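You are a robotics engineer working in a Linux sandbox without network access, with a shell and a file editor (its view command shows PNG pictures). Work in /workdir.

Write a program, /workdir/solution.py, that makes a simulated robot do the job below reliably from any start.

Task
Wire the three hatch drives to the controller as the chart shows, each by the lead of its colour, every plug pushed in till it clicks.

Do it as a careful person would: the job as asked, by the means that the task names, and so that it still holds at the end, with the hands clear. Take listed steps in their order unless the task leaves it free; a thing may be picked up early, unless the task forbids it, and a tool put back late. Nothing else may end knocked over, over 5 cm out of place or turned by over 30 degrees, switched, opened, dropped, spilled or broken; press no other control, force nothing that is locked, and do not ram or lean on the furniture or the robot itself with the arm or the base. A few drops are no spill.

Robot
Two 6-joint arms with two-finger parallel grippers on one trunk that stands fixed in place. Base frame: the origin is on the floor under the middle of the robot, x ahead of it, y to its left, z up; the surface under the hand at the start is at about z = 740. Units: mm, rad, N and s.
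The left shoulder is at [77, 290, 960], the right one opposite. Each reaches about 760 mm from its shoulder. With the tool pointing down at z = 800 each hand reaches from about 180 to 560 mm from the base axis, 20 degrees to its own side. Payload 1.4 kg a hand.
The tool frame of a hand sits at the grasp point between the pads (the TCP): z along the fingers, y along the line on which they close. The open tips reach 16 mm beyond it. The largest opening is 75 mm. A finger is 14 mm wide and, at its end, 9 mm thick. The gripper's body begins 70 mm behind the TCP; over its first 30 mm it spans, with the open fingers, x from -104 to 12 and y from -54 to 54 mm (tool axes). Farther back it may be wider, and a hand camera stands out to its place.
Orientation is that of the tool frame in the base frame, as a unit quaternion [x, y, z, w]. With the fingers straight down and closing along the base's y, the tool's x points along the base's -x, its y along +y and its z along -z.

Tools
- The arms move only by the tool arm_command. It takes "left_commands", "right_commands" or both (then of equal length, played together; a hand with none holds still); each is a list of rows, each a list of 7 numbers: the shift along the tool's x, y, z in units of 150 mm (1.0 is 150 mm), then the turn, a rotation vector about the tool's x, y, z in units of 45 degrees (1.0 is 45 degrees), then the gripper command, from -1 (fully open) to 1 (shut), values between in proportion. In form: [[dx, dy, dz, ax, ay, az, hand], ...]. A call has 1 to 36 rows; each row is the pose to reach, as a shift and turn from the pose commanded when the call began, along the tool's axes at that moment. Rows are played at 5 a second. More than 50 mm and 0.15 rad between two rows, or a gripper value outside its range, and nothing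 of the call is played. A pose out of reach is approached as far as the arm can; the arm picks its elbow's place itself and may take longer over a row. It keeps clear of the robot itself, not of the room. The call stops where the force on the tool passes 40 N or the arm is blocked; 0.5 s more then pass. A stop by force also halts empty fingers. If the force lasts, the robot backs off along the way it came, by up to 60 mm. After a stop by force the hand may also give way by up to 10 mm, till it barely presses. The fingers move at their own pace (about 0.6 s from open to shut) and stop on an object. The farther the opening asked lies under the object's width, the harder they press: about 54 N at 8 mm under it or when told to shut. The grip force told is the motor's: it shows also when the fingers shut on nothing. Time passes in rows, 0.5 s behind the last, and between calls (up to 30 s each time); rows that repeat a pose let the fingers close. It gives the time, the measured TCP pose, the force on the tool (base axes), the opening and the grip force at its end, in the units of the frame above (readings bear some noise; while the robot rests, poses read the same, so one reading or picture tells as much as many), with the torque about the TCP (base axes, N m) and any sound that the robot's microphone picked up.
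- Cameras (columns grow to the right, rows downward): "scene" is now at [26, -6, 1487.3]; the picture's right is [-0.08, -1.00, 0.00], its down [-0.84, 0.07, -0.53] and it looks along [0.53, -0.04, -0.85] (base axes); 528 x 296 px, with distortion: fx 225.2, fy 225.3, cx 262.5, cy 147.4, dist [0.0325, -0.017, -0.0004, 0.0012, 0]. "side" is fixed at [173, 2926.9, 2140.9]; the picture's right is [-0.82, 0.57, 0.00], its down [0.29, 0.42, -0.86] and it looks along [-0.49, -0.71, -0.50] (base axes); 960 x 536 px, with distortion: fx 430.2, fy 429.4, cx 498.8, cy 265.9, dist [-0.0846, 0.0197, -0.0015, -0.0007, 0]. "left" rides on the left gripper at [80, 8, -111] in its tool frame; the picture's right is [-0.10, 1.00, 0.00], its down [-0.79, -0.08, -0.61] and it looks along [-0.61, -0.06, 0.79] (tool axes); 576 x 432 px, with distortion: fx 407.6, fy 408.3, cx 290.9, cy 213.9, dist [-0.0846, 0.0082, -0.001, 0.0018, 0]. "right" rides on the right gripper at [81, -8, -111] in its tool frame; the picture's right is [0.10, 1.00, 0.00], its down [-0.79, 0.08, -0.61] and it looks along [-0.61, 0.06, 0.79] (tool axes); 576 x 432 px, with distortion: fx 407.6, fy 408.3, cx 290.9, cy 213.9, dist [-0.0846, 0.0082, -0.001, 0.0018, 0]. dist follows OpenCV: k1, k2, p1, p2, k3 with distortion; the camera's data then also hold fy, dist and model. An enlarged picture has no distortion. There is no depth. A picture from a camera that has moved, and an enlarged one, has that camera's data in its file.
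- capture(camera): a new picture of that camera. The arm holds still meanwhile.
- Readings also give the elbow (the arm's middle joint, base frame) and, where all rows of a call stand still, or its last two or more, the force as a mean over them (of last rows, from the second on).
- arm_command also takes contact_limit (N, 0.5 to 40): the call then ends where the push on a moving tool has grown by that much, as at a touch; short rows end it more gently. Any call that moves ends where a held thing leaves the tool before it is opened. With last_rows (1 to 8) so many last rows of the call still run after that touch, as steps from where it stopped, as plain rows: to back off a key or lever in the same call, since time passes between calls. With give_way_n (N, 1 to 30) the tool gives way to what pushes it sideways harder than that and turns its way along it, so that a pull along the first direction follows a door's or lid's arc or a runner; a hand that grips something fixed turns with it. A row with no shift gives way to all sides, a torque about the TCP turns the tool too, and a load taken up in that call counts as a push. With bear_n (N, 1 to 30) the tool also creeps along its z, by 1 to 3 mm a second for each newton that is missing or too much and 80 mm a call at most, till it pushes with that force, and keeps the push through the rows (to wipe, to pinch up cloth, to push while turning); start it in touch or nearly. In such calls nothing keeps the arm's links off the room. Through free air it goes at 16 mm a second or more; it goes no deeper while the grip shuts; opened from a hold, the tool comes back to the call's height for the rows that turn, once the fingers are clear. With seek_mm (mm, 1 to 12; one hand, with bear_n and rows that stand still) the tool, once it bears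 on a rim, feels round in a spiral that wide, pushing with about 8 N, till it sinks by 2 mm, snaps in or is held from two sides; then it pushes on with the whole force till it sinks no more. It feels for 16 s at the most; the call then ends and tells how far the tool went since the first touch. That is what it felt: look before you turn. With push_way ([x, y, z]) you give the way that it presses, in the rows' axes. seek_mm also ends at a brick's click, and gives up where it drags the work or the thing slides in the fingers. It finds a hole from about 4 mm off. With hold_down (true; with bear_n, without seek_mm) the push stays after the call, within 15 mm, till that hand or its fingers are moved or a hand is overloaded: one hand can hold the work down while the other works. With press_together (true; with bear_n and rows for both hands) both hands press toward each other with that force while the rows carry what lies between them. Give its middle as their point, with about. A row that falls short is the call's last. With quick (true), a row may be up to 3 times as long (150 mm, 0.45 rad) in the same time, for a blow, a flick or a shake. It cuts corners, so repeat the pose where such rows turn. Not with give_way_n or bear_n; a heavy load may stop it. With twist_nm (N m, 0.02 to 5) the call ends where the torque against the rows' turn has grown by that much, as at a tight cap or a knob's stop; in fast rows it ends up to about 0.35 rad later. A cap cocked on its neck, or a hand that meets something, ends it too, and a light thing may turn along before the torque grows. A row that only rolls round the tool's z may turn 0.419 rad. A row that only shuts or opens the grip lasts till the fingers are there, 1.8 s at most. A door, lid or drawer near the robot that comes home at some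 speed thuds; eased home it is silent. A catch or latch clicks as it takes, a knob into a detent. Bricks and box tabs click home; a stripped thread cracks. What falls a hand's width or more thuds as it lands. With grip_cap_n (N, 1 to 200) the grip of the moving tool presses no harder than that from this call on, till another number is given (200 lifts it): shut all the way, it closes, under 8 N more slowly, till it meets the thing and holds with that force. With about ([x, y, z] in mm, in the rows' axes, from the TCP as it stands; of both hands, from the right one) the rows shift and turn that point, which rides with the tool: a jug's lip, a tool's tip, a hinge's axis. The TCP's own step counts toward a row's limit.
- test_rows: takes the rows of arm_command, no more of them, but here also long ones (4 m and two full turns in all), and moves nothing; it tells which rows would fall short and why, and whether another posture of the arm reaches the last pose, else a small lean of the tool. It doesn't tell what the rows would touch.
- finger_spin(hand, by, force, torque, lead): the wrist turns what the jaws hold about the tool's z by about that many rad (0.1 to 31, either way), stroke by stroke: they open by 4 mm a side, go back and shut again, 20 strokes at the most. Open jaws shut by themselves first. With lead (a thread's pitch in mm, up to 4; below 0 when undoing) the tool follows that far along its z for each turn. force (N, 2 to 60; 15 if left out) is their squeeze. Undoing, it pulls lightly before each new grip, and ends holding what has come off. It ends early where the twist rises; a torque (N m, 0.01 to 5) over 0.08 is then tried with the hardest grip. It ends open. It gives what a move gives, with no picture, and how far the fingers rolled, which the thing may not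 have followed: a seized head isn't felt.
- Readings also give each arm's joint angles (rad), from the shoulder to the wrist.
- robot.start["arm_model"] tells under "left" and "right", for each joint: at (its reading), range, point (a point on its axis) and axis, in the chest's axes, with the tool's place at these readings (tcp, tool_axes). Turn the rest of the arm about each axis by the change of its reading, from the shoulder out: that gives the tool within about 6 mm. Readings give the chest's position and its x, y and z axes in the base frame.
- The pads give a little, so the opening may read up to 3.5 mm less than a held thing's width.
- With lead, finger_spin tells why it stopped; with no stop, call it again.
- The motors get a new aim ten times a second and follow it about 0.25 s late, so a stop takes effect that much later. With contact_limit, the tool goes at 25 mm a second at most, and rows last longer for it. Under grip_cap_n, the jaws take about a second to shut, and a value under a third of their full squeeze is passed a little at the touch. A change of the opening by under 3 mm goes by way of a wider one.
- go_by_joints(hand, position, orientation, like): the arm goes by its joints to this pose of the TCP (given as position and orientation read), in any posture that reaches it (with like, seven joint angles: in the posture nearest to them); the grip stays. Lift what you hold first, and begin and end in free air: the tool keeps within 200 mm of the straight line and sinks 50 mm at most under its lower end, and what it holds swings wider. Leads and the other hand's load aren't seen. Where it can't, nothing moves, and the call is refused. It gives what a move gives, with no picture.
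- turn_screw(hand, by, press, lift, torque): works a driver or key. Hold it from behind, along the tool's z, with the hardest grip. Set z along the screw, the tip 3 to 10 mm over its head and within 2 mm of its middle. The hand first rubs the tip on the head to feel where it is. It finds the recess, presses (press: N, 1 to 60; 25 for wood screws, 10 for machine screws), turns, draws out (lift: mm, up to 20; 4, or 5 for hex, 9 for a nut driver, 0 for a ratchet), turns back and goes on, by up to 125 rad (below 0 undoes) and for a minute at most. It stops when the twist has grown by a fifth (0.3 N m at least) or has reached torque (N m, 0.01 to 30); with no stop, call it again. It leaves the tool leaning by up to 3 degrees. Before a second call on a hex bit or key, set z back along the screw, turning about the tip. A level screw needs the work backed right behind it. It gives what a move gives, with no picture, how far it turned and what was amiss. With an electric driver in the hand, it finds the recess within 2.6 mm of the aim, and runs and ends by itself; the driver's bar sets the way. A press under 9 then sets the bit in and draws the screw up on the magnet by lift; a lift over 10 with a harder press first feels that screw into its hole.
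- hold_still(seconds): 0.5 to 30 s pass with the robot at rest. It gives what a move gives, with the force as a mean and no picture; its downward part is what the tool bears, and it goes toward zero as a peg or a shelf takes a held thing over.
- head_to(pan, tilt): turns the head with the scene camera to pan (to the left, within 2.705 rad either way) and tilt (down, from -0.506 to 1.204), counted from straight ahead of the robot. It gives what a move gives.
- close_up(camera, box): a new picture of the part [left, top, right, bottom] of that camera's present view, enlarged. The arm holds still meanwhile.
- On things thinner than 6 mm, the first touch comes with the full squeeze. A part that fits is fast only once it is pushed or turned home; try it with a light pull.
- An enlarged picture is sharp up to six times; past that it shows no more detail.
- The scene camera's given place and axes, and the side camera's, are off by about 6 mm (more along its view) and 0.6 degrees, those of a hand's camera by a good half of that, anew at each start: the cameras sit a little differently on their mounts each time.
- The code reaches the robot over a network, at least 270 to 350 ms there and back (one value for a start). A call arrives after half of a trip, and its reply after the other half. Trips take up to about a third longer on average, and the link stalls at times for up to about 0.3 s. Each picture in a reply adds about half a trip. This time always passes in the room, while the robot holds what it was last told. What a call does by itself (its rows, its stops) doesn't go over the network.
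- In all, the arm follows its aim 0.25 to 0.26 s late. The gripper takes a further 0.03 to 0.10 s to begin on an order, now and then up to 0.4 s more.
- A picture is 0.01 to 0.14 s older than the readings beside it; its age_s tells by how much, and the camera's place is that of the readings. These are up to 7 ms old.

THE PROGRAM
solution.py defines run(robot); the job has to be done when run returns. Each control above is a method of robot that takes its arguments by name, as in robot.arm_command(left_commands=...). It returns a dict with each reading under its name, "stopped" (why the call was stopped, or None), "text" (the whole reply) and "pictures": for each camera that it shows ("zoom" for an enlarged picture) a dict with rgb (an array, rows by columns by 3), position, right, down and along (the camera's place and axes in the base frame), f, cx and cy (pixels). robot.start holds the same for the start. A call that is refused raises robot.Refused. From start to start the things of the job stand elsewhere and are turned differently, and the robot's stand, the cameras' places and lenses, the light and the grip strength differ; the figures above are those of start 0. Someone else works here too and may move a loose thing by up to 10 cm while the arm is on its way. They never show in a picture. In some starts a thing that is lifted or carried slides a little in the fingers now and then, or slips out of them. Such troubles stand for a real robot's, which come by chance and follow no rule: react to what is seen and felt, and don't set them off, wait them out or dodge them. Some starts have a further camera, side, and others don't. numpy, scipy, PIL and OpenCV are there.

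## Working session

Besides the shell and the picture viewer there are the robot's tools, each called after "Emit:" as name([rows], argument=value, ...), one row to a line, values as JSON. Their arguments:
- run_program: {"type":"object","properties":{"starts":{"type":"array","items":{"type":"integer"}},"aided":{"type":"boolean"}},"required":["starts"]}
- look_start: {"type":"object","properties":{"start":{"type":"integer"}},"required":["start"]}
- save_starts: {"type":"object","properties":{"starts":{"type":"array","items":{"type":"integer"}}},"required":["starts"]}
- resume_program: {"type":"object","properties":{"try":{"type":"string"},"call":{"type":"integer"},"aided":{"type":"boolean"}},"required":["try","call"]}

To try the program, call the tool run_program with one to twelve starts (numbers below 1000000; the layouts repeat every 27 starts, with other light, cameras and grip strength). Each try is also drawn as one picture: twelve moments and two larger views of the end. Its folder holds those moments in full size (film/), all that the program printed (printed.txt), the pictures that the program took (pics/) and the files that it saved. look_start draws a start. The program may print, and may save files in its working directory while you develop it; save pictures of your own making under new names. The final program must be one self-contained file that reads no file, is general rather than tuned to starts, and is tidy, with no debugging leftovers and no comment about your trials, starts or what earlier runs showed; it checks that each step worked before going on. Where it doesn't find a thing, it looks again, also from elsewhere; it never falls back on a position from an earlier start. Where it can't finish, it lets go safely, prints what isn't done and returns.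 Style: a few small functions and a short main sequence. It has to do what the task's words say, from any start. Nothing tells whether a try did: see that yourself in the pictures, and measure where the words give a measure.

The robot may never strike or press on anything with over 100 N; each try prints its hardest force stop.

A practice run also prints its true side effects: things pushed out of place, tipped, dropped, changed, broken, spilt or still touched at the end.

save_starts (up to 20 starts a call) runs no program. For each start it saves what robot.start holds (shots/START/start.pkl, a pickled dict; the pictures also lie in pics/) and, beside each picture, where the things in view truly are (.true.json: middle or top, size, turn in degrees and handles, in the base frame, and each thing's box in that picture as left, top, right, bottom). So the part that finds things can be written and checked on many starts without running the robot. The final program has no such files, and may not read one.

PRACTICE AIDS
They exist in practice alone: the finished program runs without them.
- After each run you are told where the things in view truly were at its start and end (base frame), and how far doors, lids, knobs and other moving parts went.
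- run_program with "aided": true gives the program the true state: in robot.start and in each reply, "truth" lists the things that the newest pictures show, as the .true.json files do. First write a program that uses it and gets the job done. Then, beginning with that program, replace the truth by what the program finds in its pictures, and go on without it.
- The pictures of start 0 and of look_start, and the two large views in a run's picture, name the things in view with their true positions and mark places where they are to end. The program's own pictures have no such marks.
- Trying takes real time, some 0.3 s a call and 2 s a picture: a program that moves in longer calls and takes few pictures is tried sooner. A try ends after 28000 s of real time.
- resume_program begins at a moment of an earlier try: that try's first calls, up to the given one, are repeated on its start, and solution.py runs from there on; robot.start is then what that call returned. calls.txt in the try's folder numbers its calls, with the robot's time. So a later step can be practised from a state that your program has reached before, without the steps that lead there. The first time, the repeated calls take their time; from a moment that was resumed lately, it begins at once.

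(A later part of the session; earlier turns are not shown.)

```bash
cd /workdir; sed -n 430,850p dev/main.py; cat dev/dbg.py dev/build.sh
```

```text
        try:
            self.readings.update(self.robot.arm_command(**{f"{self.side}_commands": rows}))
        except self.robot.Refused as refusal:
            raise Trouble(f"a move was refused: {refusal}") from refusal
        self.aim = self.tool_read() if self.readings["stopped"] else poses[-1]
        dbg.reply(self)  #D
        return not self.readings["stopped"]

    def glide(self, start, end, pace):
        """Turn evenly from one set of joint angles to another, with the TCP on a straight line."""
        ends = [self.posture(angles).tool[:3, 3] for angles in (start, end)]
        count = int(max(norm(ends[1] - ends[0]) / pace, np.abs(end - start).sum() / 0.1)) + 1
        poses = [rigid(place, self.posture(angles).tool[:3, :3]) for place, angles in zip(np.linspace(*ends, count + 1), np.linspace(start, end, count + 1))]
        return all(self.play(poses[first:first + 35] + poses[first:first + 35][-1:]) for first in range(1, len(poses), 35))

    def move(self, tool, within=np.inf, pace=30):
        """Go to a true pose. Each joint is commanded past its goal by as much as it trails."""
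        goal = self.angles_for(tool)
        for _ in range(6):
            now = self.solve(self.tool_read(), self.angles())
            lag, way = self.solve(self.aim, now) - now, np.clip((goal - now) / 0.001, -1, 1)
            change = way * np.clip(0.8 * FRICTION - np.sign(way) * lag, 0, 1.6 * FRICTION)
            lead = np.clip(lag + change, -0.1, 0.1)
            finished = self.glide(now + lead, goal + lead, pace)
            dbg.moved(self, tool, within, _)  #D
            if not finished or norm(apply(self.tool(), FINGERTIP) - apply(tool, FINGERTIP)) < within:
                break
        return norm(self.tool()[:3, 3] - tool[:3, 3])

    def rise(self):
        if self.tool()[2, 3] < TRAVEL_LEVEL - 5:
            self.move(overhead(self.tool()), pace=15)

    def travel(self, tool, within=np.inf):
        """Go up, across above the boxes, and down."""
        self.rise()
        if tool[2, 3] < TRAVEL_LEVEL - 5:
            self.move(overhead(tool))
        return self.move(tool, within, pace=20 if within < np.inf else 30)

    def push(self, tool, point, forces):
        """Aim so far past a pose that the soft joints press along +x at that point, and the hand doesn't tilt."""
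        goal = self.posture(self.angles_for(tool))
        give = np.cross(goal.spindles, point - goal.pivots)[:, 0] / STIFFNESS
        finished = self.play([self.posture(goal.angles + force * give).tool for force in forces])
        heard = self.heard()
        if finished:
            self.glide(goal.angles + forces[-1] * give, self.angles(), 30)
        return heard + self.heard()

    def heard(self):
        return " ".join(line for line in self.readings["text"].splitlines() if line.startswith("heard"))

    def open_to(self, opening):
        self.opening, self.hold = opening, None
        self.play([self.aim])

    def holds_plug(self):
        return self.opening == 0 and 12.3 < self.read("grip_width") < 15.2

    def park(self):
        self.travel(hand([280, self.sign * 380, 980]))

    def face(self, point, distance=280, pitches=(10, 0, 20, -10, 30), yaw=None):
        """Bring a point into the camera's view, clear of the fingers, if the arm can."""
        if yaw is None:
            yaw = np.degrees(np.arctan2(*(point - self.pivots[0])[1::-1])) / 2
        for pitch in pitches:
            tool = hand(point, yaw, pitch) @ rigid(-self.mount[:3, 3] - distance * CLEAR_RAY)
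            if tool[0, 3] > 200 and self.reaches(tool):
                self.travel(tool)
                return True
        return False

    def look(self):
        return Picture(self.robot.capture(camera=self.side)["pictures"][self.side], self)

    def zoom(self, point, width):
        """An enlarged picture that spans that many mm round a point."""
        local = apply(inv(self.tool() @ self.mount @ mount_error(self.errors)), point)
        flat, camera, size = local[:2] / local[2], self.camera, np.array(self.camera["rgb"].shape[1::-1])
        pixel = [camera["cx"], camera["cy"]] + camera["f"] * flat * (1 + camera["dist"][0] * flat @ flat)
        half = size / 2 * np.clip(width * camera["f"] / local[2] / size[0], 1 / 6, 1)
        pixel = np.clip(pixel, half, size - half)
        reply = self.robot.close_up(camera=self.side, box=np.r_[pixel - half, pixel + half].astype(int).tolist())
        return Picture(reply["pictures"]["zoom"], self)


class Survey:
    """Rings and plugs seen from many poses. That each must stand in one place tells the arm's errors."""

    OPEN_TIPS = np.array([[6.2, -39.4, 15.6], [6.2, 39.4, 15.6]])

    def __init__(self, arm):
        self.arm, self.pictures, self.sightings, self.kinds, self.places = arm, [], [], [], np.zeros((0, 3))

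    def look_from(self, x, y, z, yaw, pitch):
        self.arm.travel(hand([x, self.arm.sign * y, z], self.arm.sign * yaw, pitch))
        picture = self.arm.look()
        self.pictures.append(picture)
        for pixel in find_rings(picture):
            self.note(picture, "ring", picture.on_level(pixel, SOCKET_LEVEL))
        for colour in COLOURS:
            for plug in find_plugs(picture, colour):
                self.note(picture, colour, np.r_[plug[:2, 3], PLUG_LEVEL])
        if self.sightings:
            self.calibrate()

    def note(self, picture, kind, place):
        same = [mark for mark, known in enumerate(self.places) if self.kinds[mark] == kind and norm((known - place) * [0.6, 1, 1]) < 30]
        if not same:
            self.kinds.append(kind)
            self.places = np.r_[self.places, [place]]
        self.sightings.append((picture, (same + [len(self.kinds) - 1])[0], picture.project(place)))

    def calibrate(self):
        arm, (pictures, marks, pixels), lens = self.arm, zip(*self.sightings), self.pictures[0].lens
        postures = Posture(*map(np.array, zip(*(picture.posture for picture in pictures))))
        poses_read, middle = np.array([picture.pose_read for picture in pictures]), arm.posture(MIDDLE_ANGLES)
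        tips = apply(inv(arm.mount), self.OPEN_TIPS) @ lens.T
        pixels = np.r_[pixels, find_fingertips(self.pictures, tips[:, :2] / tips[:, 2:])]

        def misfit(x):
            errors, places = x[:22], np.c_[x[22:].reshape(-1, 2), self.places[:, 2]]
            seen = apply(inv(true_camera(postures, poses_read, errors)), places[list(marks)])
            seen = np.r_[seen, apply(inv(arm.mount @ mount_error(errors)), self.OPEN_TIPS)] @ lens.T
            drift = (bend(middle, errors) @ middle.tool - middle.tool)[:3, 3]
            return (seen[:, :2] / seen[:, 2:] - pixels).ravel() / 1.2, np.r_[(errors - USUAL_ERRORS) / ERROR_SPREAD, drift / 3]
        x = minimise(misfit, np.r_[arm.errors, self.places[:, :2].ravel()], 4)
        arm.errors, self.places[:, :2] = x[:22], x[22:].reshape(-1, 2)
        self.fit = np.median(np.abs(misfit(x)[0])), misfit(x)[0][-4:]  #D

    def found(self, kind):
        """Places of that kind, from the arm's own side inward."""
        return sorted((place for known, place in zip(self.kinds, self.places) if known == kind), key=lambda place: -self.arm.sign * place[1])

    def sockets(self):
        """Three evenly spaced rings in a row, from left to right, or none."""
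        rows = [np.array(row[::self.arm.sign]) for row in combinations(self.found("ring"), 3)]
        rows = [row for row in rows if np.ptp(row[:, 0]) < 15 and abs(row[:, 1] @ [1, -2, 1]) < 12 and row[0, 1] - row[1, 1] > 45]
        return next((list(row) for row in rows if row[0, 0] < min(row[0, 0] for row in rows) + 50), [])


def survey(arm):
    seen = Survey(arm)
    for view in SURVEY:
        seen.look_from(*view)
    for view in MORE_SURVEY:
        if not seen.sockets():
            seen.look_from(*view)
    dbg.say(arm.side, "sockets", np.array(seen.sockets()).ravel(), "fit", *seen.fit, len(seen.pictures), len(seen.sightings), "mount", arm.errors[16:])  #D
    if not seen.sockets():
        raise Trouble(f"the sockets on the {arm.side} were not found")
    arm.park()
    return seen


# The job

@dataclass(eq=False)
class End:
    """One end of a lead, and the socket that it belongs in."""
    colour: str
    name: str
    arm: Arm
    socket: np.ndarray
    lies: np.ndarray  # where the plug was last known to be
    room: np.ndarray = None  # table map of the distance to the other leads
    seated: bool = False

    def facing(self, x, y=0.0, z=0.0):
        return rigid(self.socket + [x, y, z])


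def plan(left, right):
    """The six ends: those nearest to the boxes first, and last the one that strings the longest lead across."""
    right.park()
    drives, controller = survey(left), survey(right)
    if drives.sockets()[-1][1] < controller.sockets()[0][1] + 30:
        raise Trouble("the drives could not be told from the controller")
    chart = read_chart(right, controller.sockets()[1])
    dbg.say("chart", chart)  #D
    ends = []
    for number, (colour, letter) in enumerate(chart):
        for seen, index, name in ((drives, number, f"drive {number + 1}"), (controller, "ABC".index(letter), f"controller {letter}")):
            socket = seen.sockets()[index]
            lies = next((place for place in seen.found(colour) if place[0] < socket[0] - 12), socket * [1, 1, 0] + [-120, 0, PLUG_LEVEL])
            ends.append(End(colour, name, seen.arm, socket, lies))
    longest = max(COLOURS, key=lambda colour: np.ptp([end.socket[1] for end in ends if end.colour == colour]))
    ends.sort(key=lambda end: end.socket[0] - end.lies[0])
    last = [end for end in ends if end.colour == longest][-1]
    return sorted(ends, key=lambda end: end is last)


def obstacles(ends):
    """Lower and upper corners of the boxes and of the plugs that stick out of them."""
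    boxes = [end.socket + [[0, -47, -50], [120, 47, BOX_TOP - SOCKET_LEVEL]] for end in ends]
    return np.array(boxes + [end.socket + [[-55, -8, -15], [0, 8, 8]] for end in ends if end.seated])


def locate(end):
    """Look for the plug where it was last, then all over this arm's side of the table."""
    arm = end.arm
    spots = [np.array([end.socket[0] - back, arm.sign * y, PLUG_LEVEL]) for back, y in product((80, 200), range(0, 600, 130))]
    for spot in [end.lies] + sorted(spots, key=lambda spot: norm(spot - end.lies)):
        if not arm.face(spot):
            continue
        picture = arm.look()
        dbg.show(picture, "find " + end.name)  #D
        for plug in find_plugs(picture, end.colour):
            if plug[0, 3] < end.socket[0] - 12 and arm.sign * plug[1, 3] > -80:
                others = sum(picture.mask(colour) for colour in COLOURS if colour != end.colour)
                end.lies, end.room = plug[:3, 3], depth_inside(picture.table_map((others == 0).astype(np.uint8)))
                dbg.say(" found", plug[:3, 3], heading(plug), dbg.truth(end))  #D
                return plug
    raise Trouble("the plug was not found")


def opening_for(skew):
    return 26 + 0.45 * abs(skew)


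def can_grasp(arm, plug, pitch, skew, boxes, margin=0.05):
    tool = plug @ grasp(pitch, skew)
    return clearance(tool, opening_for(skew), boxes) > 6 and arm.reaches(tool, margin) and arm.reaches(overhead(tool), margin)


def choose_grasp(arm, plug, boxes):
    """Pitch and skew: if possible a grip that serves for plugging in, else one from above for moving the plug."""
    skews = sorted(range(-32, 33, 4), key=abs)
    for pitch, skew in [*product([40], skews[:13]), *product([35, 45], skews[:13]), *((pitch, skew) for skew in skews for pitch in (0, 15, -15))]:
        if can_grasp(arm, plug, pitch, skew, boxes):
            return pitch, skew
    raise Trouble("the plug lies out of reach")


def pick(end, plug, boxes):
    arm = end.arm
    for attempt in range(4):
        pitch, skew = choose_grasp(arm, plug, boxes)
        arm.opening, hover = opening_for(skew), raised(plug @ grasp(pitch, skew), 28)
        if attempt and norm((hover - arm.tool())[:3] * [40, 40, 40, 1]) < 12:
            break
        arm.travel(hover, within=4)
        plug, share = fit_plug(arm.zoom(plug[:3, 3], 70), end.colour, plug, [6, 6, 4, 10, 3, 3], 6)
        dbg.keep(f"hover {end.name}"); dbg.say(" hover", pitch, skew, plug[:3, 3], heading(plug), "tilt", np.degrees(plug[2, :2]), f"{share:.2f}", dbg.truth(end))  #D
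        if share < 0.5:
            raise Trouble("the plug was not where it had been seen")
        plug = frame(plug[:3, 3], heading(plug))
    target = plug @ grasp(pitch, skew)
    arm.move(raised(target, 15), within=1.5, pace=10)
    miss = arm.move(target, within=1.5, pace=5)
    dbg.say(" down", (arm.tool() - target)[:3, 3], dbg.truth(end))  #D
    if miss > 6:
        raise Trouble("the fingers did not get down beside the plug")
    arm.open_to(0)
    dbg.say(" width", arm.read("grip_width"))  #D
    if not arm.holds_plug():
        raise Trouble("the fingers did not close on the plug alone")
    arm.hold = inv(grasp(pitch))
    arm.rise()


def serves(end, boxes):
    """Whether the plug sits firmly in the fingers, and so that they stay clear of the box when it is home."""
    hold = end.arm.hold
    along, _, height = apply(inv(hold), FINGERTIP)
    home = end.facing(-BODY[0]) @ inv(hold)
    return along > -16 and height < 2 and clearance(home, 2 * BODY[1], boxes) > 1.5 and end.arm.reaches(home, 0.01)


def look_at_socket(end, spread, reach):
    """Measure the hold and the socket in one picture. Tells how much of the socket's ring was seen."""
    arm = end.arm
    if not arm.holds_plug():
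        raise Trouble("the plug slipped out of the fingers")
    tool = arm.tool()
    picture = arm.zoom((apply(tool, arm.hold[:3, 3]) + end.socket) / 2, 80)
    free = picture.beside_fingers(tool, arm.read("grip_width"))
    plug, share = fit_plug(picture, end.colour, tool @ arm.hold, [3, 0.5, 3, 0.7, 5, 0.7], 4, free)
    socket, seen = fit_ring(picture, end.socket, spread, reach, free)
    dbg.keep(f"look {end.name}"); dbg.say(" look tip", apply(inv(inv(tool) @ plug), FINGERTIP), "pitch", np.degrees(np.arcsin((inv(tool) @ plug)[2, 0])), f"{share:.2f} ring", socket, f"{seen:.2f} rel", plug[:3, 3] - socket, dbg.truth(end, True))  #D
    if share < 0.15:
        raise Trouble("the plug is not seen in the fingers")
    arm.hold = inv(tool) @ plug
    if seen > 0.2:
        end.socket = socket
    return seen


def line_up(end, boxes):
    """Bring the pin just before the socket, measuring anew at each step."""
    arm = end.arm
    for x, z, spread, reach in ((-46, -4, [1, 2, 2], 3), (-31, 0, [0.3, 0.5, 0.5], 1.5)):
        for _ in range(3):
            if not serves(end, boxes):
                raise Trouble("the plug needs a new grip")
            arm.move(end.facing(x, 0, z) @ inv(arm.hold), within=1, pace=10)
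            look_at_socket(end, spread, reach)
            if norm(apply(arm.tool(), arm.hold[:3, 3]) - end.facing(x, 0, z)[:3, 3]) < 3:
                break


def press_home(end, y, z):
    """Slide the pin in and push. Tells whether the plug clicked."""
    arm = end.arm
    arm.move(end.facing(-29, y, z) @ inv(arm.hold), within=0.7, pace=5)
    dbg.say(" before", apply(arm.tool(), arm.hold[:3, 3]) - end.socket)  #D
    arm.move(end.facing(-18, y, z) @ inv(arm.hold), pace=2)
    dbg.say(" slid", apply(arm.tool(), arm.hold[:3, 3]) - end.socket)  #D
    heard = arm.push(end.facing(-15, y, z) @ inv(arm.hold), end.socket, [1, 2, 4, 6, 8, 12, 16, 20])
    dbg.say(" pressed", apply(arm.tool(), arm.hold[:3, 3]) - end.socket, heard)  #D
    return "snap" in heard or "click" in heard


def insert(end, boxes):
    arm = end.arm
    if not serves(end, boxes):
        raise Trouble("the plug needs a new grip")
    for aside in (-20, 20, -35):
        arm.travel(end.facing(-55, arm.sign * aside, 60) @ inv(arm.hold))
        if look_at_socket(end, [5, 5, 4], 7) > 0.5:
            break
    for y, z in ((0, 0), (0, 0), (0, 1.8), (0, -1.8), (1.8, 0), (-1.8, 0)):
        line_up(end, boxes)
        if press_home(end, y, z):
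            end.seated = True
            return
    raise Trouble("the plug did not click")


def resting_place(end, boxes):
    """A free spot near where the plug lay, at which it can be gripped well."""
    arm = end.arm
    shifts = sorted(product(range(-100, 101, 20), repeat=2), key=norm)
    for (x, y), yaw, wanted in ((shift, yaw, wanted) for wanted in (25, 12, -1) for shift in shifts for yaw in (45, 30)):
        plug = frame([end.lies[0] + x, end.lies[1] + y, PLUG_LEVEL], arm.sign * yaw)
        if plug[0, 3] < end.socket[0] - 70 and sample(end.room, plug[None, :2, 3] - TABLE_MAP[:2, 2]) > wanted:
            if can_grasp(arm, plug, 40, 0, boxes, 0.15) and clearance(plug @ inv(arm.hold), 30, boxes) > 6 and arm.reaches(plug @ inv(arm.hold)):
                return plug
    return frame([end.socket[0] - 120, end.lies[1], PLUG_LEVEL])


def let_go(end, boxes):
    """Release the plug, on the table unless it is in its socket, and take the hand away."""
    arm = end.arm
    if not end.seated and arm.hold is not None and arm.read("grip_width") > 3:
        if arm.tool()[2, 3] < BOX_TOP:
            arm.move(rigid([-25, 0, 0]) @ arm.tool(), within=5, pace=10)
        plug = resting_place(end, boxes)
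        dbg.say(" put down", plug[:3, 3], heading(plug))  #D
        arm.travel(raised(plug, 12) @ inv(arm.hold))
        arm.move(raised(plug, 1) @ inv(arm.hold), pace=4)
        end.lies = plug[:3, 3]
    arm.open_to(max(arm.opening, 30))
    arm.rise()


def connect(end, ends):
    boxes = obstacles(ends)
    for _ in range(6):
        dbg.say(end.colour, end.name, "try", _)  #D
        try:
            pick(end, locate(end), boxes)
            insert(end, boxes)
        except Trouble as trouble:
            print(f"{end.colour} plug for {end.name}: {trouble}")
        let_go(end, boxes)
        if end.seated:
            return


def still_seated(end):
    place = end.facing(-BODY[0])
    if not end.arm.face(place[:3, 3], 260, (20, 10, 30, 0)):
        return True
    plug, share = fit_plug(end.arm.zoom(place[:3, 3], 90), end.colour, place, [5, 5, 2, 2, 2, 2], 6)
    dbg.keep(f"check {end.name}"); dbg.say("check", end.name, plug[:3, 3] - end.socket, f"{share:.2f}", dbg.truth(end, True))  #D
    return share > 0.3


def take_turn(arm, arms):
    """Get the other arm out of this one's way."""
    for other in arms:
        if other is not arm and other.tool()[1, 3] * other.sign < 360 or other is not arm and other.tool()[2, 3] < 950:
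            other.park()


def wire(ends, arms):
    for _ in range(3):
        for end in [end for end in ends if not end.seated]:
            take_turn(end.arm, arms)
            connect(end, ends)
        for end in sorted((end for end in ends if end.seated), key=lambda end: end.socket[1]):
            take_turn(end.arm, arms)
            end.seated = still_seated(end)
        if all(end.seated for end in ends):
            return


@dbg.wrap  #D
def run(robot):
    arms, ends = (Arm(robot, "left"), Arm(robot, "right")), []
    try:
        ends = plan(*arms)
        wire(ends, arms)
    except Trouble as trouble:
        print(f"Stopped: {trouble}")
    for arm in arms:
        arm.park()
    missing = [f"{end.colour} lead to {end.name}" for end in ends if not end.seated] if ends else ["all three leads"]
    print("Not done: " + ", ".join(missing) if missing else "All six plugs clicked home.")
import pickle, time, traceback, numpy as np, cv2
from scipy.spatial.transform import Rotation
np.set_printoptions(precision=1,suppress=True,linewidth=220)
LOG=[]; TILES=[]; FITS=[]; OUT=[]; ECHO=False
class Proxy:
    def __init__(s,robot): s._r=robot; s.start=robot.start; s.Refused=robot.Refused; LOG.append(('start',{},robot.start))
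    def __getattr__(s,n):
        def f(**k):
            r=getattr(s._r,n)(**k); q=dict(r)
            q['pictures']={c:{a:b for a,b in p.items() if a!='rgb'} for c,p in r.get('pictures',{}).items()}
            LOG.append((n,k,q)); return r
        return f
def say(*a):
    t=f'{len(LOG)-1:3d} '+' '.join(f'{v:.1f}' if isinstance(v,float) else str(v) for v in a); OUT.append(t)
    if ECHO: print(t)
def truth(end,rel=False):
    for n,k,r in LOG[::-1]:
        if n in('capture','close_up'):
            ts=[t for t in r.get('truth',[]) if t['name']==end.colour+' plug']
            if not ts: return ''
            ref=end.socket if rel else end.lies
            t=min(ts,key=lambda t:np.linalg.norm(np.array(t['centre'])-ref))
            return f"T{np.array(t['centre']).astype(int)} {t['tilt']}"
def fit(p,model,edges,share): FITS.append((p,model,edges,share)); del FITS[:-6]
def tile(im,label):
    im=cv2.resize(im,(384,288),interpolation=cv2.INTER_AREA); cv2.putText(im,f'{len(LOG)-1} {label}',(3,14),0,.5,(0,255,255),1); TILES.append(im)
def show(p,label): tile(p.rgb[...,::-1].copy(),label)
def patch(p):
    n=patch.n=getattr(patch,'n',-1)+1; TILES[-1][-48:,n%3*62:n%3*62+60]=cv2.resize(p,(60,48))[...,None]
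def keep(label):
    if not FITS: return
    p=FITS[-1][0]; im=p.rgb[...,::-1].copy()
    for q,m,e,s in FITS:
        if q is p:
            for a in m: cv2.circle(im,tuple(np.round(a).astype(int).tolist()),1,(255,0,255),-1)
            for a in e: cv2.circle(im,tuple(np.round(a).astype(int).tolist()),1,(0,255,0),-1)
    tile(im,label)
def reply(arm):
    r=arm.readings
    odd=[l for l in r['text'].splitlines() if not l.startswith(('time_s','left','right','chest','head pan','stops so'))]
    if odd: say('   !',' | '.join(odd)[:200])
def moved(arm,tool,within,k):
    if within<np.inf and (k>=3): say('   mv',k,(arm.tool()-tool)[:3,3],np.degrees(Rotation.from_matrix(arm.tool()[:3,:3]@tool[:3,:3].T).as_rotvec()))
def save(prefix=''):
    open(prefix+'trace.txt','w').write('\n'.join(OUT)+'\n')
    for k in range(0,len(TILES),20):
        t=TILES[k:k+20]; t+=[t[0]*0]*(-len(t)%5); cv2.imwrite(f'{prefix}dbg{k//20}.jpg',np.vstack([np.hstack(t[i:i+5]) for i in range(0,len(t),5)]))
def wrap(run):
    def go(robot):
        for l in(LOG,TILES,FITS,OUT): l.clear()
        t=time.process_time()
        try: run(Proxy(robot))
        except Exception: say(traceback.format_exc()); raise
        finally:
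            say('cpu',time.process_time()-t)
            if not ECHO: pickle.dump(LOG,open('log.pkl','wb')); save()
    return go
#!/bin/bash
# build.sh dev|final
cd /workdir
if [ "$1" = final ]; then grep -v '#D$' dev/main.py > solution.py; else cp dev/main.py solution.py; fi
python3 -c "import solution" && wc -l solution.py
```

```bash
cd /workdir; grep -v '   mv' runs/019_start0/trace.txt | head -90 | cut -c1-210; ls -la runs/01[3-7]_start0 runs/018_start1 runs/019_start0 | head -80
```

```text
 18 left sockets [544.7 380.9 782.  544.8 233.8 782.  545.9  85.7 782. ] fit 0.2 [ 0.4  0.2 -0.5  0.3] 8 26 mount [ 1.2  2.2 -1.7  0.1  0.1 -0. ]
 36 right sockets [ 550.5 -102.9  782.   549.4 -167.7  782.   548.5 -232.6  782. ] fit 0.2 [ 0.4  0.1  0.1 -0.3] 8 31 mount [ 0.3 -2.8 -2.6  0.1 -0.1 -0.1]
 39 chart [('red', 'B'), ('yellow', 'C'), ('blue', 'A')]
 39 yellow controller C try 0
 41  found [ 516.5 -195.9  747.1] -86.6 T[ 517 -192  748] 90
 42 yellow controller C try 1
 44  found [ 516.6 -195.9  747.1] -86.6 T[ 517 -192  748] 90
 45 yellow controller C try 2
 47  found [ 516.7 -195.6  747.1] -86.2 T[ 517 -192  748] 90
 48 yellow controller C try 3
 50  found [ 517.2 -196.7  747. ] -86.3 T[ 517 -192  748] 90
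 51 yellow controller C try 4
 53  found [ 517.5 -197.   747.1] -86.3 T[ 517 -192  748] 90
 54 yellow controller C try 5
 56  found [ 516.8 -196.4  747.1] -86.4 T[ 517 -192  748] 90
 57 blue controller A try 0
 59  found [ 469.9 -198.8  746.6] -109.4 T[ 469 -198  747] 90
 63  hover 35 24 [ 469.6 -206.2  743.7] -110.7 tilt [ 2.2 -1.1] 0.89 T[ 469 -198  747] 90
 71  down [0.6 0.1 1.4] T[ 469 -198  747] 90
 72  width 13.6
 77  look tip [-5.6 -0.3 -3. ] pitch 48.2 0.34 ring [ 547.7 -100.7  782.4] 1.00 rel [-52.7  18.   58.4] T[488 -82 846] 92
 80  look tip [-6.6 -0.3 -2.3] pitch 51.2 0.40 ring [ 547.7 -100.3  783.4] 0.04 rel [-45.6  -0.4  -6.6] T[ 493 -101  782] 106
 87  look tip [-6.6 -0.3 -2.3] pitch 52.2 0.40 ring [ 547.7 -100.7  782.4] 0.00 rel [-31.3  -0.4  -0.7] T[ 506 -100  787] 109
 89  before [-29.2  -0.2   0.1]
 90  slid [-17.6  -0.5  -0.2]
 92  pressed [-11.2   0.1   5.1] 
 99  look tip [-6.8 -0.6 -2.3] pitch 51.7 0.42 ring [ 547.7 -100.7  782.4] 0.00 rel [-46.9   0.3  -5.4] T[ 491 -101  782] 110
106  look tip [-6.2 -0.2 -2.3] pitch 51.3 0.40 ring [ 547.7 -100.7  782.4] 0.00 rel [-32.2  -0.7  -0.7] T[ 506 -100  787] 109
108  before [-28.4  -0.    0. ]
109  slid [-17.8   0.4   1.1]
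110    ! stopped in row 8 (right hand): the arm was blocked; the commanded pose is now the measured one
110  pressed [-17.1  -1.8   1.3] 
115  look tip [-6.3 -0.  -2. ] pitch 52.4 0.43 ring [ 547.7 -100.7  782.4] 0.00 rel [-45.6   0.   -4. ] T[492 -99 784] 109
122  look tip [-5.5 -1.5 -2.4] pitch 51.0 0.57 ring [ 547.6 -101.7  781.2] 0.04 rel [-31.4   2.3   1.9] T[507 -99 788] 110
128  before [-26.6  -1.2   3.3]
129  slid [-15.9  -1.4   5.3]
130    ! stopped in row 8 (right hand): the arm was blocked; the commanded pose is now the measured one
130  pressed [-17.5  -4.3   2.8] 
135  look tip [-5.5 -0.6 -2.6] pitch 51.1 0.40 ring [ 547.7 -100.7  782.4] 0.00 rel [-46.9  -0.7  -3.8] T[ 492 -102  783] 108
142  look tip [-4.9 -0.7 -2.4] pitch 51.8 0.40 ring [ 547.7 -100.7  782.4] 0.00 rel [-30.   -0.1   2. ] T[ 510 -101  790] 109
148  before [-29.2   0.3  -1.9]
149  slid [-18.3  -1.3  -2.6]
150    ! stopped in row 8 (right hand): the arm was blocked; the commanded pose is now the measured one
150  pressed [-17.6  -3.1  -3. ] 
155  look tip [-5.5 -0.3 -2.6] pitch 51.9 0.39 ring [ 547.7 -100.7  782.4] 0.00 rel [-45.6  -0.4  -3.5] T[ 494 -101  784] 110
158  look tip [-5.3 -0.3 -2.5] pitch 52.2 0.40 ring [ 547.7 -100.7  782.4] 0.00 rel [-30.9   0.6   0.4] T[ 509 -100  788] 110
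164  before [-28.2   1.    0.5]
165  slid [-13.8   4.2   6.1]
166    ! stopped in row 8 (right hand): the arm was blocked; the commanded pose is now the measured one
166  pressed [-17.4   1.3   1.8] 
173  look tip [-5.8 -0.4 -2.1] pitch 52.1 0.41 ring [ 547.7 -100.7  782.4] 0.00 rel [-45.1   0.5  -4.9] T[ 494 -101  782] 110
180  look tip [-6.2 -0.2 -2.3] pitch 52.4 0.41 ring [ 547.7 -100.7  782.4] 0.00 rel [-27.6   0.4   2.3] T[510 -99 790] 111
182  look tip [-5.3 -0.4 -2.1] pitch 51.7 0.38 ring [ 547.7 -100.7  782.4] 0.00 rel [-32.5   0.8   0.2] T[ 507 -100  787] 110
188  before [-28.5  -1.3   0.1]
189  slid [-18.4  -3.2   1.4]
191  pressed [-12.2  -1.8   6.5] 
193  put down [ 469.9 -198.8  747.5] -45.0
199 blue controller A try 1
201  found [ 471.9 -198.5  746.7] -39.4 T[ 470 -195  748] 90
206  hover 40 0 [ 477.8 -199.2  743.8] -40.9 tilt [1.3 2.9] 0.90 T[ 470 -195  748] 90
217  down [-0.2  1.   0.8] T[ 470 -195  748] 90
218  width 13.7
221  look tip [-4.5 -0.5 -5.4] pitch 41.8 0.26 ring [ 547.4 -100.6  781.7] 0.81 rel [-52.4  17.5  71.4] T[489 -82 855] 91
225  look tip [-5.  -0.5 -5.5] pitch 41.3 0.36 ring [ 547.8 -102.1  781.6] 0.33 rel [-45.5   1.8  -3.7] T[495 -99 779] 92
229  look tip [-4.6 -0.5 -5.8] pitch 41.6 0.40 ring [ 547.7 -100.6  781.3] 0.29 rel [-31.1  -1.3   0.2] T[ 511 -102  783] 91
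234  before [-29.4  -0.3  -0.4]
235  slid [-16.9  -0.8   4.1]
236    ! stopped in row 8 (right hand): the arm was blocked; the commanded pose is now the measured one
236  pressed [-22.5  -4.8   0.5] 
240  look tip [-5.  -0.4 -5.4] pitch 41.3 0.34 ring [ 547.9 -100.2  781. ] 0.37 rel [-45.7   0.2  -3.9] T[ 496 -101  779] 91
242  look tip [-5.3 -0.3 -5.7] pitch 41.1 0.38 ring [ 548.  -102.8  781. ] 0.18 rel [-30.5   3.4   0.4] T[510 -97 784] 91
245  before [-28.9   0.6   0. ]
246  slid [-16.2  -0.7   1.8]
247    ! stopped in row 8 (right hand): the arm was blocked; the commanded pose is now the measured one
247  pressed [-22.4  -4.5  -1.9] 
254  look tip [-5.6 -0.8 -5.5] pitch 41.1 0.34 ring [ 548.6 -100.9  781.2] 0.42 rel [-46.6   0.6  -5.3] T[ 495 -101  778] 90
261  look tip [-4.2 -0.3 -5.7] pitch 41.6 0.41 ring [ 548.6 -101.7  781.5] 0.19 rel [-29.7   0.4   2.7] T[ 513 -100  786] 91
268  look tip [-4.5 -0.2 -5.6] pitch 41.4 0.41 ring [ 548.6 -101.2  780.8] 0.12 rel [-27.2   0.1   2.4] T[ 516 -101  785] 92
271  look tip [-4.4 -0.6 -5.8] pitch 41.5 0.42 ring [ 548.6 -101.4  781.2] 0.30 rel [-31.3   0.6  -0.6] T[ 511 -100  782] 91
277  before [-28.8  -1.2   1.5]
278  slid [-17.5  -1.8   5.4]
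279    ! stopped in row 8 (right hand): the arm was blocked; the commanded pose is now the measured one
279  pressed [-24.2  -5.3   1.6] 
286  look tip [-3.9 -0.7 -4.5] pitch 42.0 0.37 ring [ 548.7 -100.8  781.3] 0.30 rel [-45.2   0.2  -5.1] T[ 498 -101  778] 91
293  look tip [-4.  -0.6 -4.7] pitch 42.1 0.44 ring [ 548.7 -102.7  781.6] 0.27 rel [-30.5  -0.2   0.7] T[ 512 -101  784] 91
299  before [-29.5   0.3  -2.9]
300  slid [-17.7  -0.3   0.9]
301    ! stopped in row 8 (right hand): the arm was blocked; the commanded pose is now the measured one
301  pressed [-16.9   0.5  -1.5] 
305  look tip [-4.  -0.7 -4.4] pitch 42.4 0.42 ring [ 549.5 -102.   781.2] 0.36 rel [-46.9  -1.5  -3.9] T[ 496 -103  779] 90
runs/013_start0:
total 36396
drwxr-xr-x  2 agent agent     4096 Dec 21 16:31 .
drwxr-xr-x 57 agent agent     4096 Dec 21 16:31 ..
-rw-r--r--  1 agent agent     1892 Jan  1  1970 calls.txt
-rw-r--r--  1 agent agent  1193144 Jan  1  1970 film.png
-rw-r--r--  1 agent agent 36048718 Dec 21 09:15 log.pkl
-rw-r--r--  1 agent agent     5485 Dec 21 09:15 printed.txt
-rw-r--r--  1 agent agent     2351 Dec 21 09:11 solution.py

runs/014_start0:
total 16724
drwxr-xr-x  2 agent agent     4096 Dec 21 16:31 .
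drwxr-xr-x 57 agent agent     4096 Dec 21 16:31 ..
-rw-r--r--  1 agent agent     2423 Jan  1  1970 calls.txt
-rw-r--r--  1 agent agent  1197886 Jan  1  1970 film.png
-rw-r--r--  1 agent agent 15904063 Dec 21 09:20 log.pkl
-rw-r--r--  1 agent agent     2828 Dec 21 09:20 printed.txt
-rw-r--r--  1 agent agent      907 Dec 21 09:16 solution.py

runs/015_start0:
total 13764
drwxr-xr-x  2 agent agent     4096 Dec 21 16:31 .
drwxr-xr-x 57 agent agent     4096 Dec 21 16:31 ..
-rw-r--r--  1 agent agent     1736 Jan  1  1970 calls.txt
-rw-r--r--  1 agent agent  1188144 Jan  1  1970 film.png
-rw-r--r--  1 agent agent 12881319 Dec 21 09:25 log.pkl
-rw-r--r--  1 agent agent     2701 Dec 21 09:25 printed.txt
-rw-r--r--  1 agent agent     1268 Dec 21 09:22 solution.py

runs/016_start0:
total 14256
drwxr-xr-x  2 agent agent     4096 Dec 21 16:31 .
drwxr-xr-x 57 agent agent     4096 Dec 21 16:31 ..
-rw-r--r--  1 agent agent     1773 Jan  1  1970 calls.txt
-rw-r--r--  1 agent agent   945711 Jan  1  1970 film.png
-rw-r--r--  1 agent agent 13629709 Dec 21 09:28 log.pkl
-rw-r--r--  1 agent agent     2131 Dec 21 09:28 printed.txt
-rw-r--r--  1 agent agent     1657 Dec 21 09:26 solution.py

runs/017_start0:
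total 24184
drwxr-xr-x  2 agent agent     4096 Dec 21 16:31 .
drwxr-xr-x 57 agent agent     4096 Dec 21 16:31 ..
-rw-r--r--  1 agent agent     3066 Jan  1  1970 calls.txt
-rw-r--r--  1 agent agent  1165317 Jan  1  1970 film.png
-rw-r--r--  1 agent agent 23576280 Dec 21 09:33 log.pkl
-rw-r--r--  1 agent agent     1461 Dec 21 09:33 printed.txt
-rw-r--r--  1 agent agent     1307 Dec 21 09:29 solution.py

runs/018_start1:
total 5756
drwxr-xr-x  2 agent agent    4096 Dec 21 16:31 .
drwxr-xr-x 57 agent agent    4096 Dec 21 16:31 ..
-rw-r--r--  1 agent agent      92 Jan  1  1970 calls.txt
-rw-r--r--  1 agent agent  852301 Jan  1  1970 film.png
-rw-r--r--  1 agent agent 5019412 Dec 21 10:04 log.pkl
-rw-r--r--  1 agent agent       0 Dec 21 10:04 printed.txt
-rw-r--r--  1 agent agent     464 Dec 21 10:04 solution.py

runs/019_start0:
total 56504
drwxr-xr-x  2 agent agent     4096 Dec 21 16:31 .
drwxr-xr-x 57 agent agent     4096 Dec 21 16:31 ..
-rw-r--r--  1 agent agent   174896 Jan  1  1970 calls.txt
-rw-r--r--  1 agent agent   531954 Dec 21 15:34 dbg0.jpg
-rw-r--r--  1 agent agent   524194 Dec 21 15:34 dbg1.jpg
-rw-r--r--  1 agent agent   498559 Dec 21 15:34 dbg10.jpg
-rw-r--r--  1 agent agent   485178 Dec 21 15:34 dbg11.jpg
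-rw-r--r--  1 agent agent   493037 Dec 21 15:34 dbg12.jpg
-rw-r--r--  1 agent agent   487546 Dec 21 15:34 dbg13.jpg
-rw-r--r--  1 agent agent   502033 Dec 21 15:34 dbg14.jpg
-rw-r--r--  1 agent agent   460728 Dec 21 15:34 dbg15.jpg
-rw-r--r--  1 agent agent   439586 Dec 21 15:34 dbg16.jpg
-rw-r--r--  1 agent agent   453854 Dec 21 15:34 dbg17.jpg
-rw-r--r--  1 agent agent   489150 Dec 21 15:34 dbg18.jpg
-rw-r--r--  1 agent agent   499413 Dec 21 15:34 dbg19.jpg
-rw-r--r--  1 agent agent   536368 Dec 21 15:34 dbg2.jpg
-rw-r--r--  1 agent agent   509107 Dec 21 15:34 dbg20.jpg
-rw-r--r--  1 agent agent   528995 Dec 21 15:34 dbg21.jpg
```

```bash
cd /workdir; cat tmp/t5.py; cat tmp/sysid.py; cat dev/replay.py
```

```text
import sys,pickle,glob,time; sys.path.insert(0,'dev')
from main import *
import dbg
class R: pass
P=pickle.load(open('tmp/poses.pkl','rb'))
L={0:(550,0),1:(550,-150),2:(500,-50),3:(500,-50),4:(450,-50),5:(550,-50),6:(450,0),7:(550,-150),8:(550,50),9:(500,0),10:(550,0),11:(450,-100),12:(550,-150),13:(550,50),14:(500,0),15:(500,-50),16:(500,-50),17:(500,-150),18:(550,-100),19:(450,50),20:(550,-150),21:(500,-50),22:(550,-150),23:(450,-100),24:(450,-50),25:(550,-150),26:(450,0)}
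if __name__=='__main__':
  for s in map(int,sys.argv[1:]):
    log=pickle.load(open(glob.glob(f'runs/00[678]_start{s}/log.pkl')[0],'rb')); rob=R(); rob.start=log[0][2]
    for side in('left','right'):
        a=Arm(rob,side); sv=Survey(a); a.travel=lambda *k:None; t=time.time()
        for n,k,r in log:
            if 'left_position' in r: a.readings.update(r)
            if n=='capture' and k['camera']==side:
                a.look=lambda:Picture(r['pictures'][side],a); sv.look_from(0,0,0,0,0)
        f,y0=L[s]; tr=np.array([[f,y0+y,782] for y in((385,237.5,90) if side=='left' else(-100,-166,-232))])
        so=np.array(sv.sockets())
        print(s,side,(so-tr)[:,:2].ravel() if len(so) else None,'plugs',*[next((p for p in sv.found(c) if p[0]<f-12),np.zeros(3))[:2]-P[s]['plugs'][c,side][:2] for c in COLOURS],'fit %.2f'%sv.fit[0],sv.fit[1],len(sv.sightings),a.errors[16:19],'%.1fs'%(time.time()-t))
import sys,pickle; sys.path.insert(0,'dev')
from main import *
np.set_printoptions(precision=2,suppress=True,linewidth=220)
class R: pass
def series(run,side,upto=99999):
    log=pickle.load(open(f'runs/{run}/log.pkl','rb'))[:upto]; rob=R(); rob.start=log[0][2]; a=Arm(rob,side); out=[]
    q=a.solve(a.tool_read(),a.angles()); c=q
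    for i,(n,k,r) in enumerate(log):
        if n=='arm_command' and side+'_commands' in k:
            rows=np.array(k[side+'_commands']); P=[a.aim@rigid(w[:3]*150,turn(w[3:6]*np.pi/4)) for w in rows]
            a.readings.update(r); q1=a.solve(a.tool_read(),a.angles()); c1=a.solve(P[-1],q1); cf=a.solve(P[0],q)
            a.aim=a.tool_read() if r['stopped'] else P[-1]
            out.append(dict(i=i,n=len(rows),q0=q,q1=q1,c0=c,cf=cf,c1=c1,stop=bool(r['stopped']),t=r['time_s'],z=a.tool_read()[2,3],ang=a.angles()))
            q=q1; c=q1 if r['stopped'] else c1
    return out
if __name__=='__main__':
    D={}
    for run in('019_start0','019_start4'):
        for side in('left','right'): D[run,side]=series(run,side,2500)
    pickle.dump(D,open('tmp/sysid.pkl','wb'))
    for o in D['019_start0','right']:
        if 130<o['i']<190: print(o['i'],o['n'],'dc',np.degrees(o['c1']-o['c0']),'dq',np.degrees(o['q1']-o['q0']),'lag',np.degrees(o['c1']-o['q1']),o['stop'] or '')
import pickle,numpy as np
from core import *
np.set_printoptions(precision=1,suppress=True,linewidth=190)
class R: pass
def replay(run,notes=6):
    log=pickle.load(open(f'/workdir/runs/{run}/log.pkl','rb')); rob=R(); rob.start=log[0][2]; st=dict(rob.start); arms={h:Arm(rob,h,st) for h in('left','right')}; out=[]; cnt={'left':0,'right':0}
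    for i,(n,k,r) in enumerate(log):
        if 'left_position' in r: st.update(r)
        if n in('capture','close_up') and k['camera'] in arms:
            a=arms[k['camera']]; p=a.place(Picture(r['pictures']['zoom' if n=='close_up' else a.side],a.now())); p.kind=n; p.i=i; p.side=a.side; p.truth=r.get('truth'); p.hand=a.pose()
            if n=='capture' and cnt[a.side]<notes: a.note(p); cnt[a.side]+=1
            out.append(p)
    return arms,out
```

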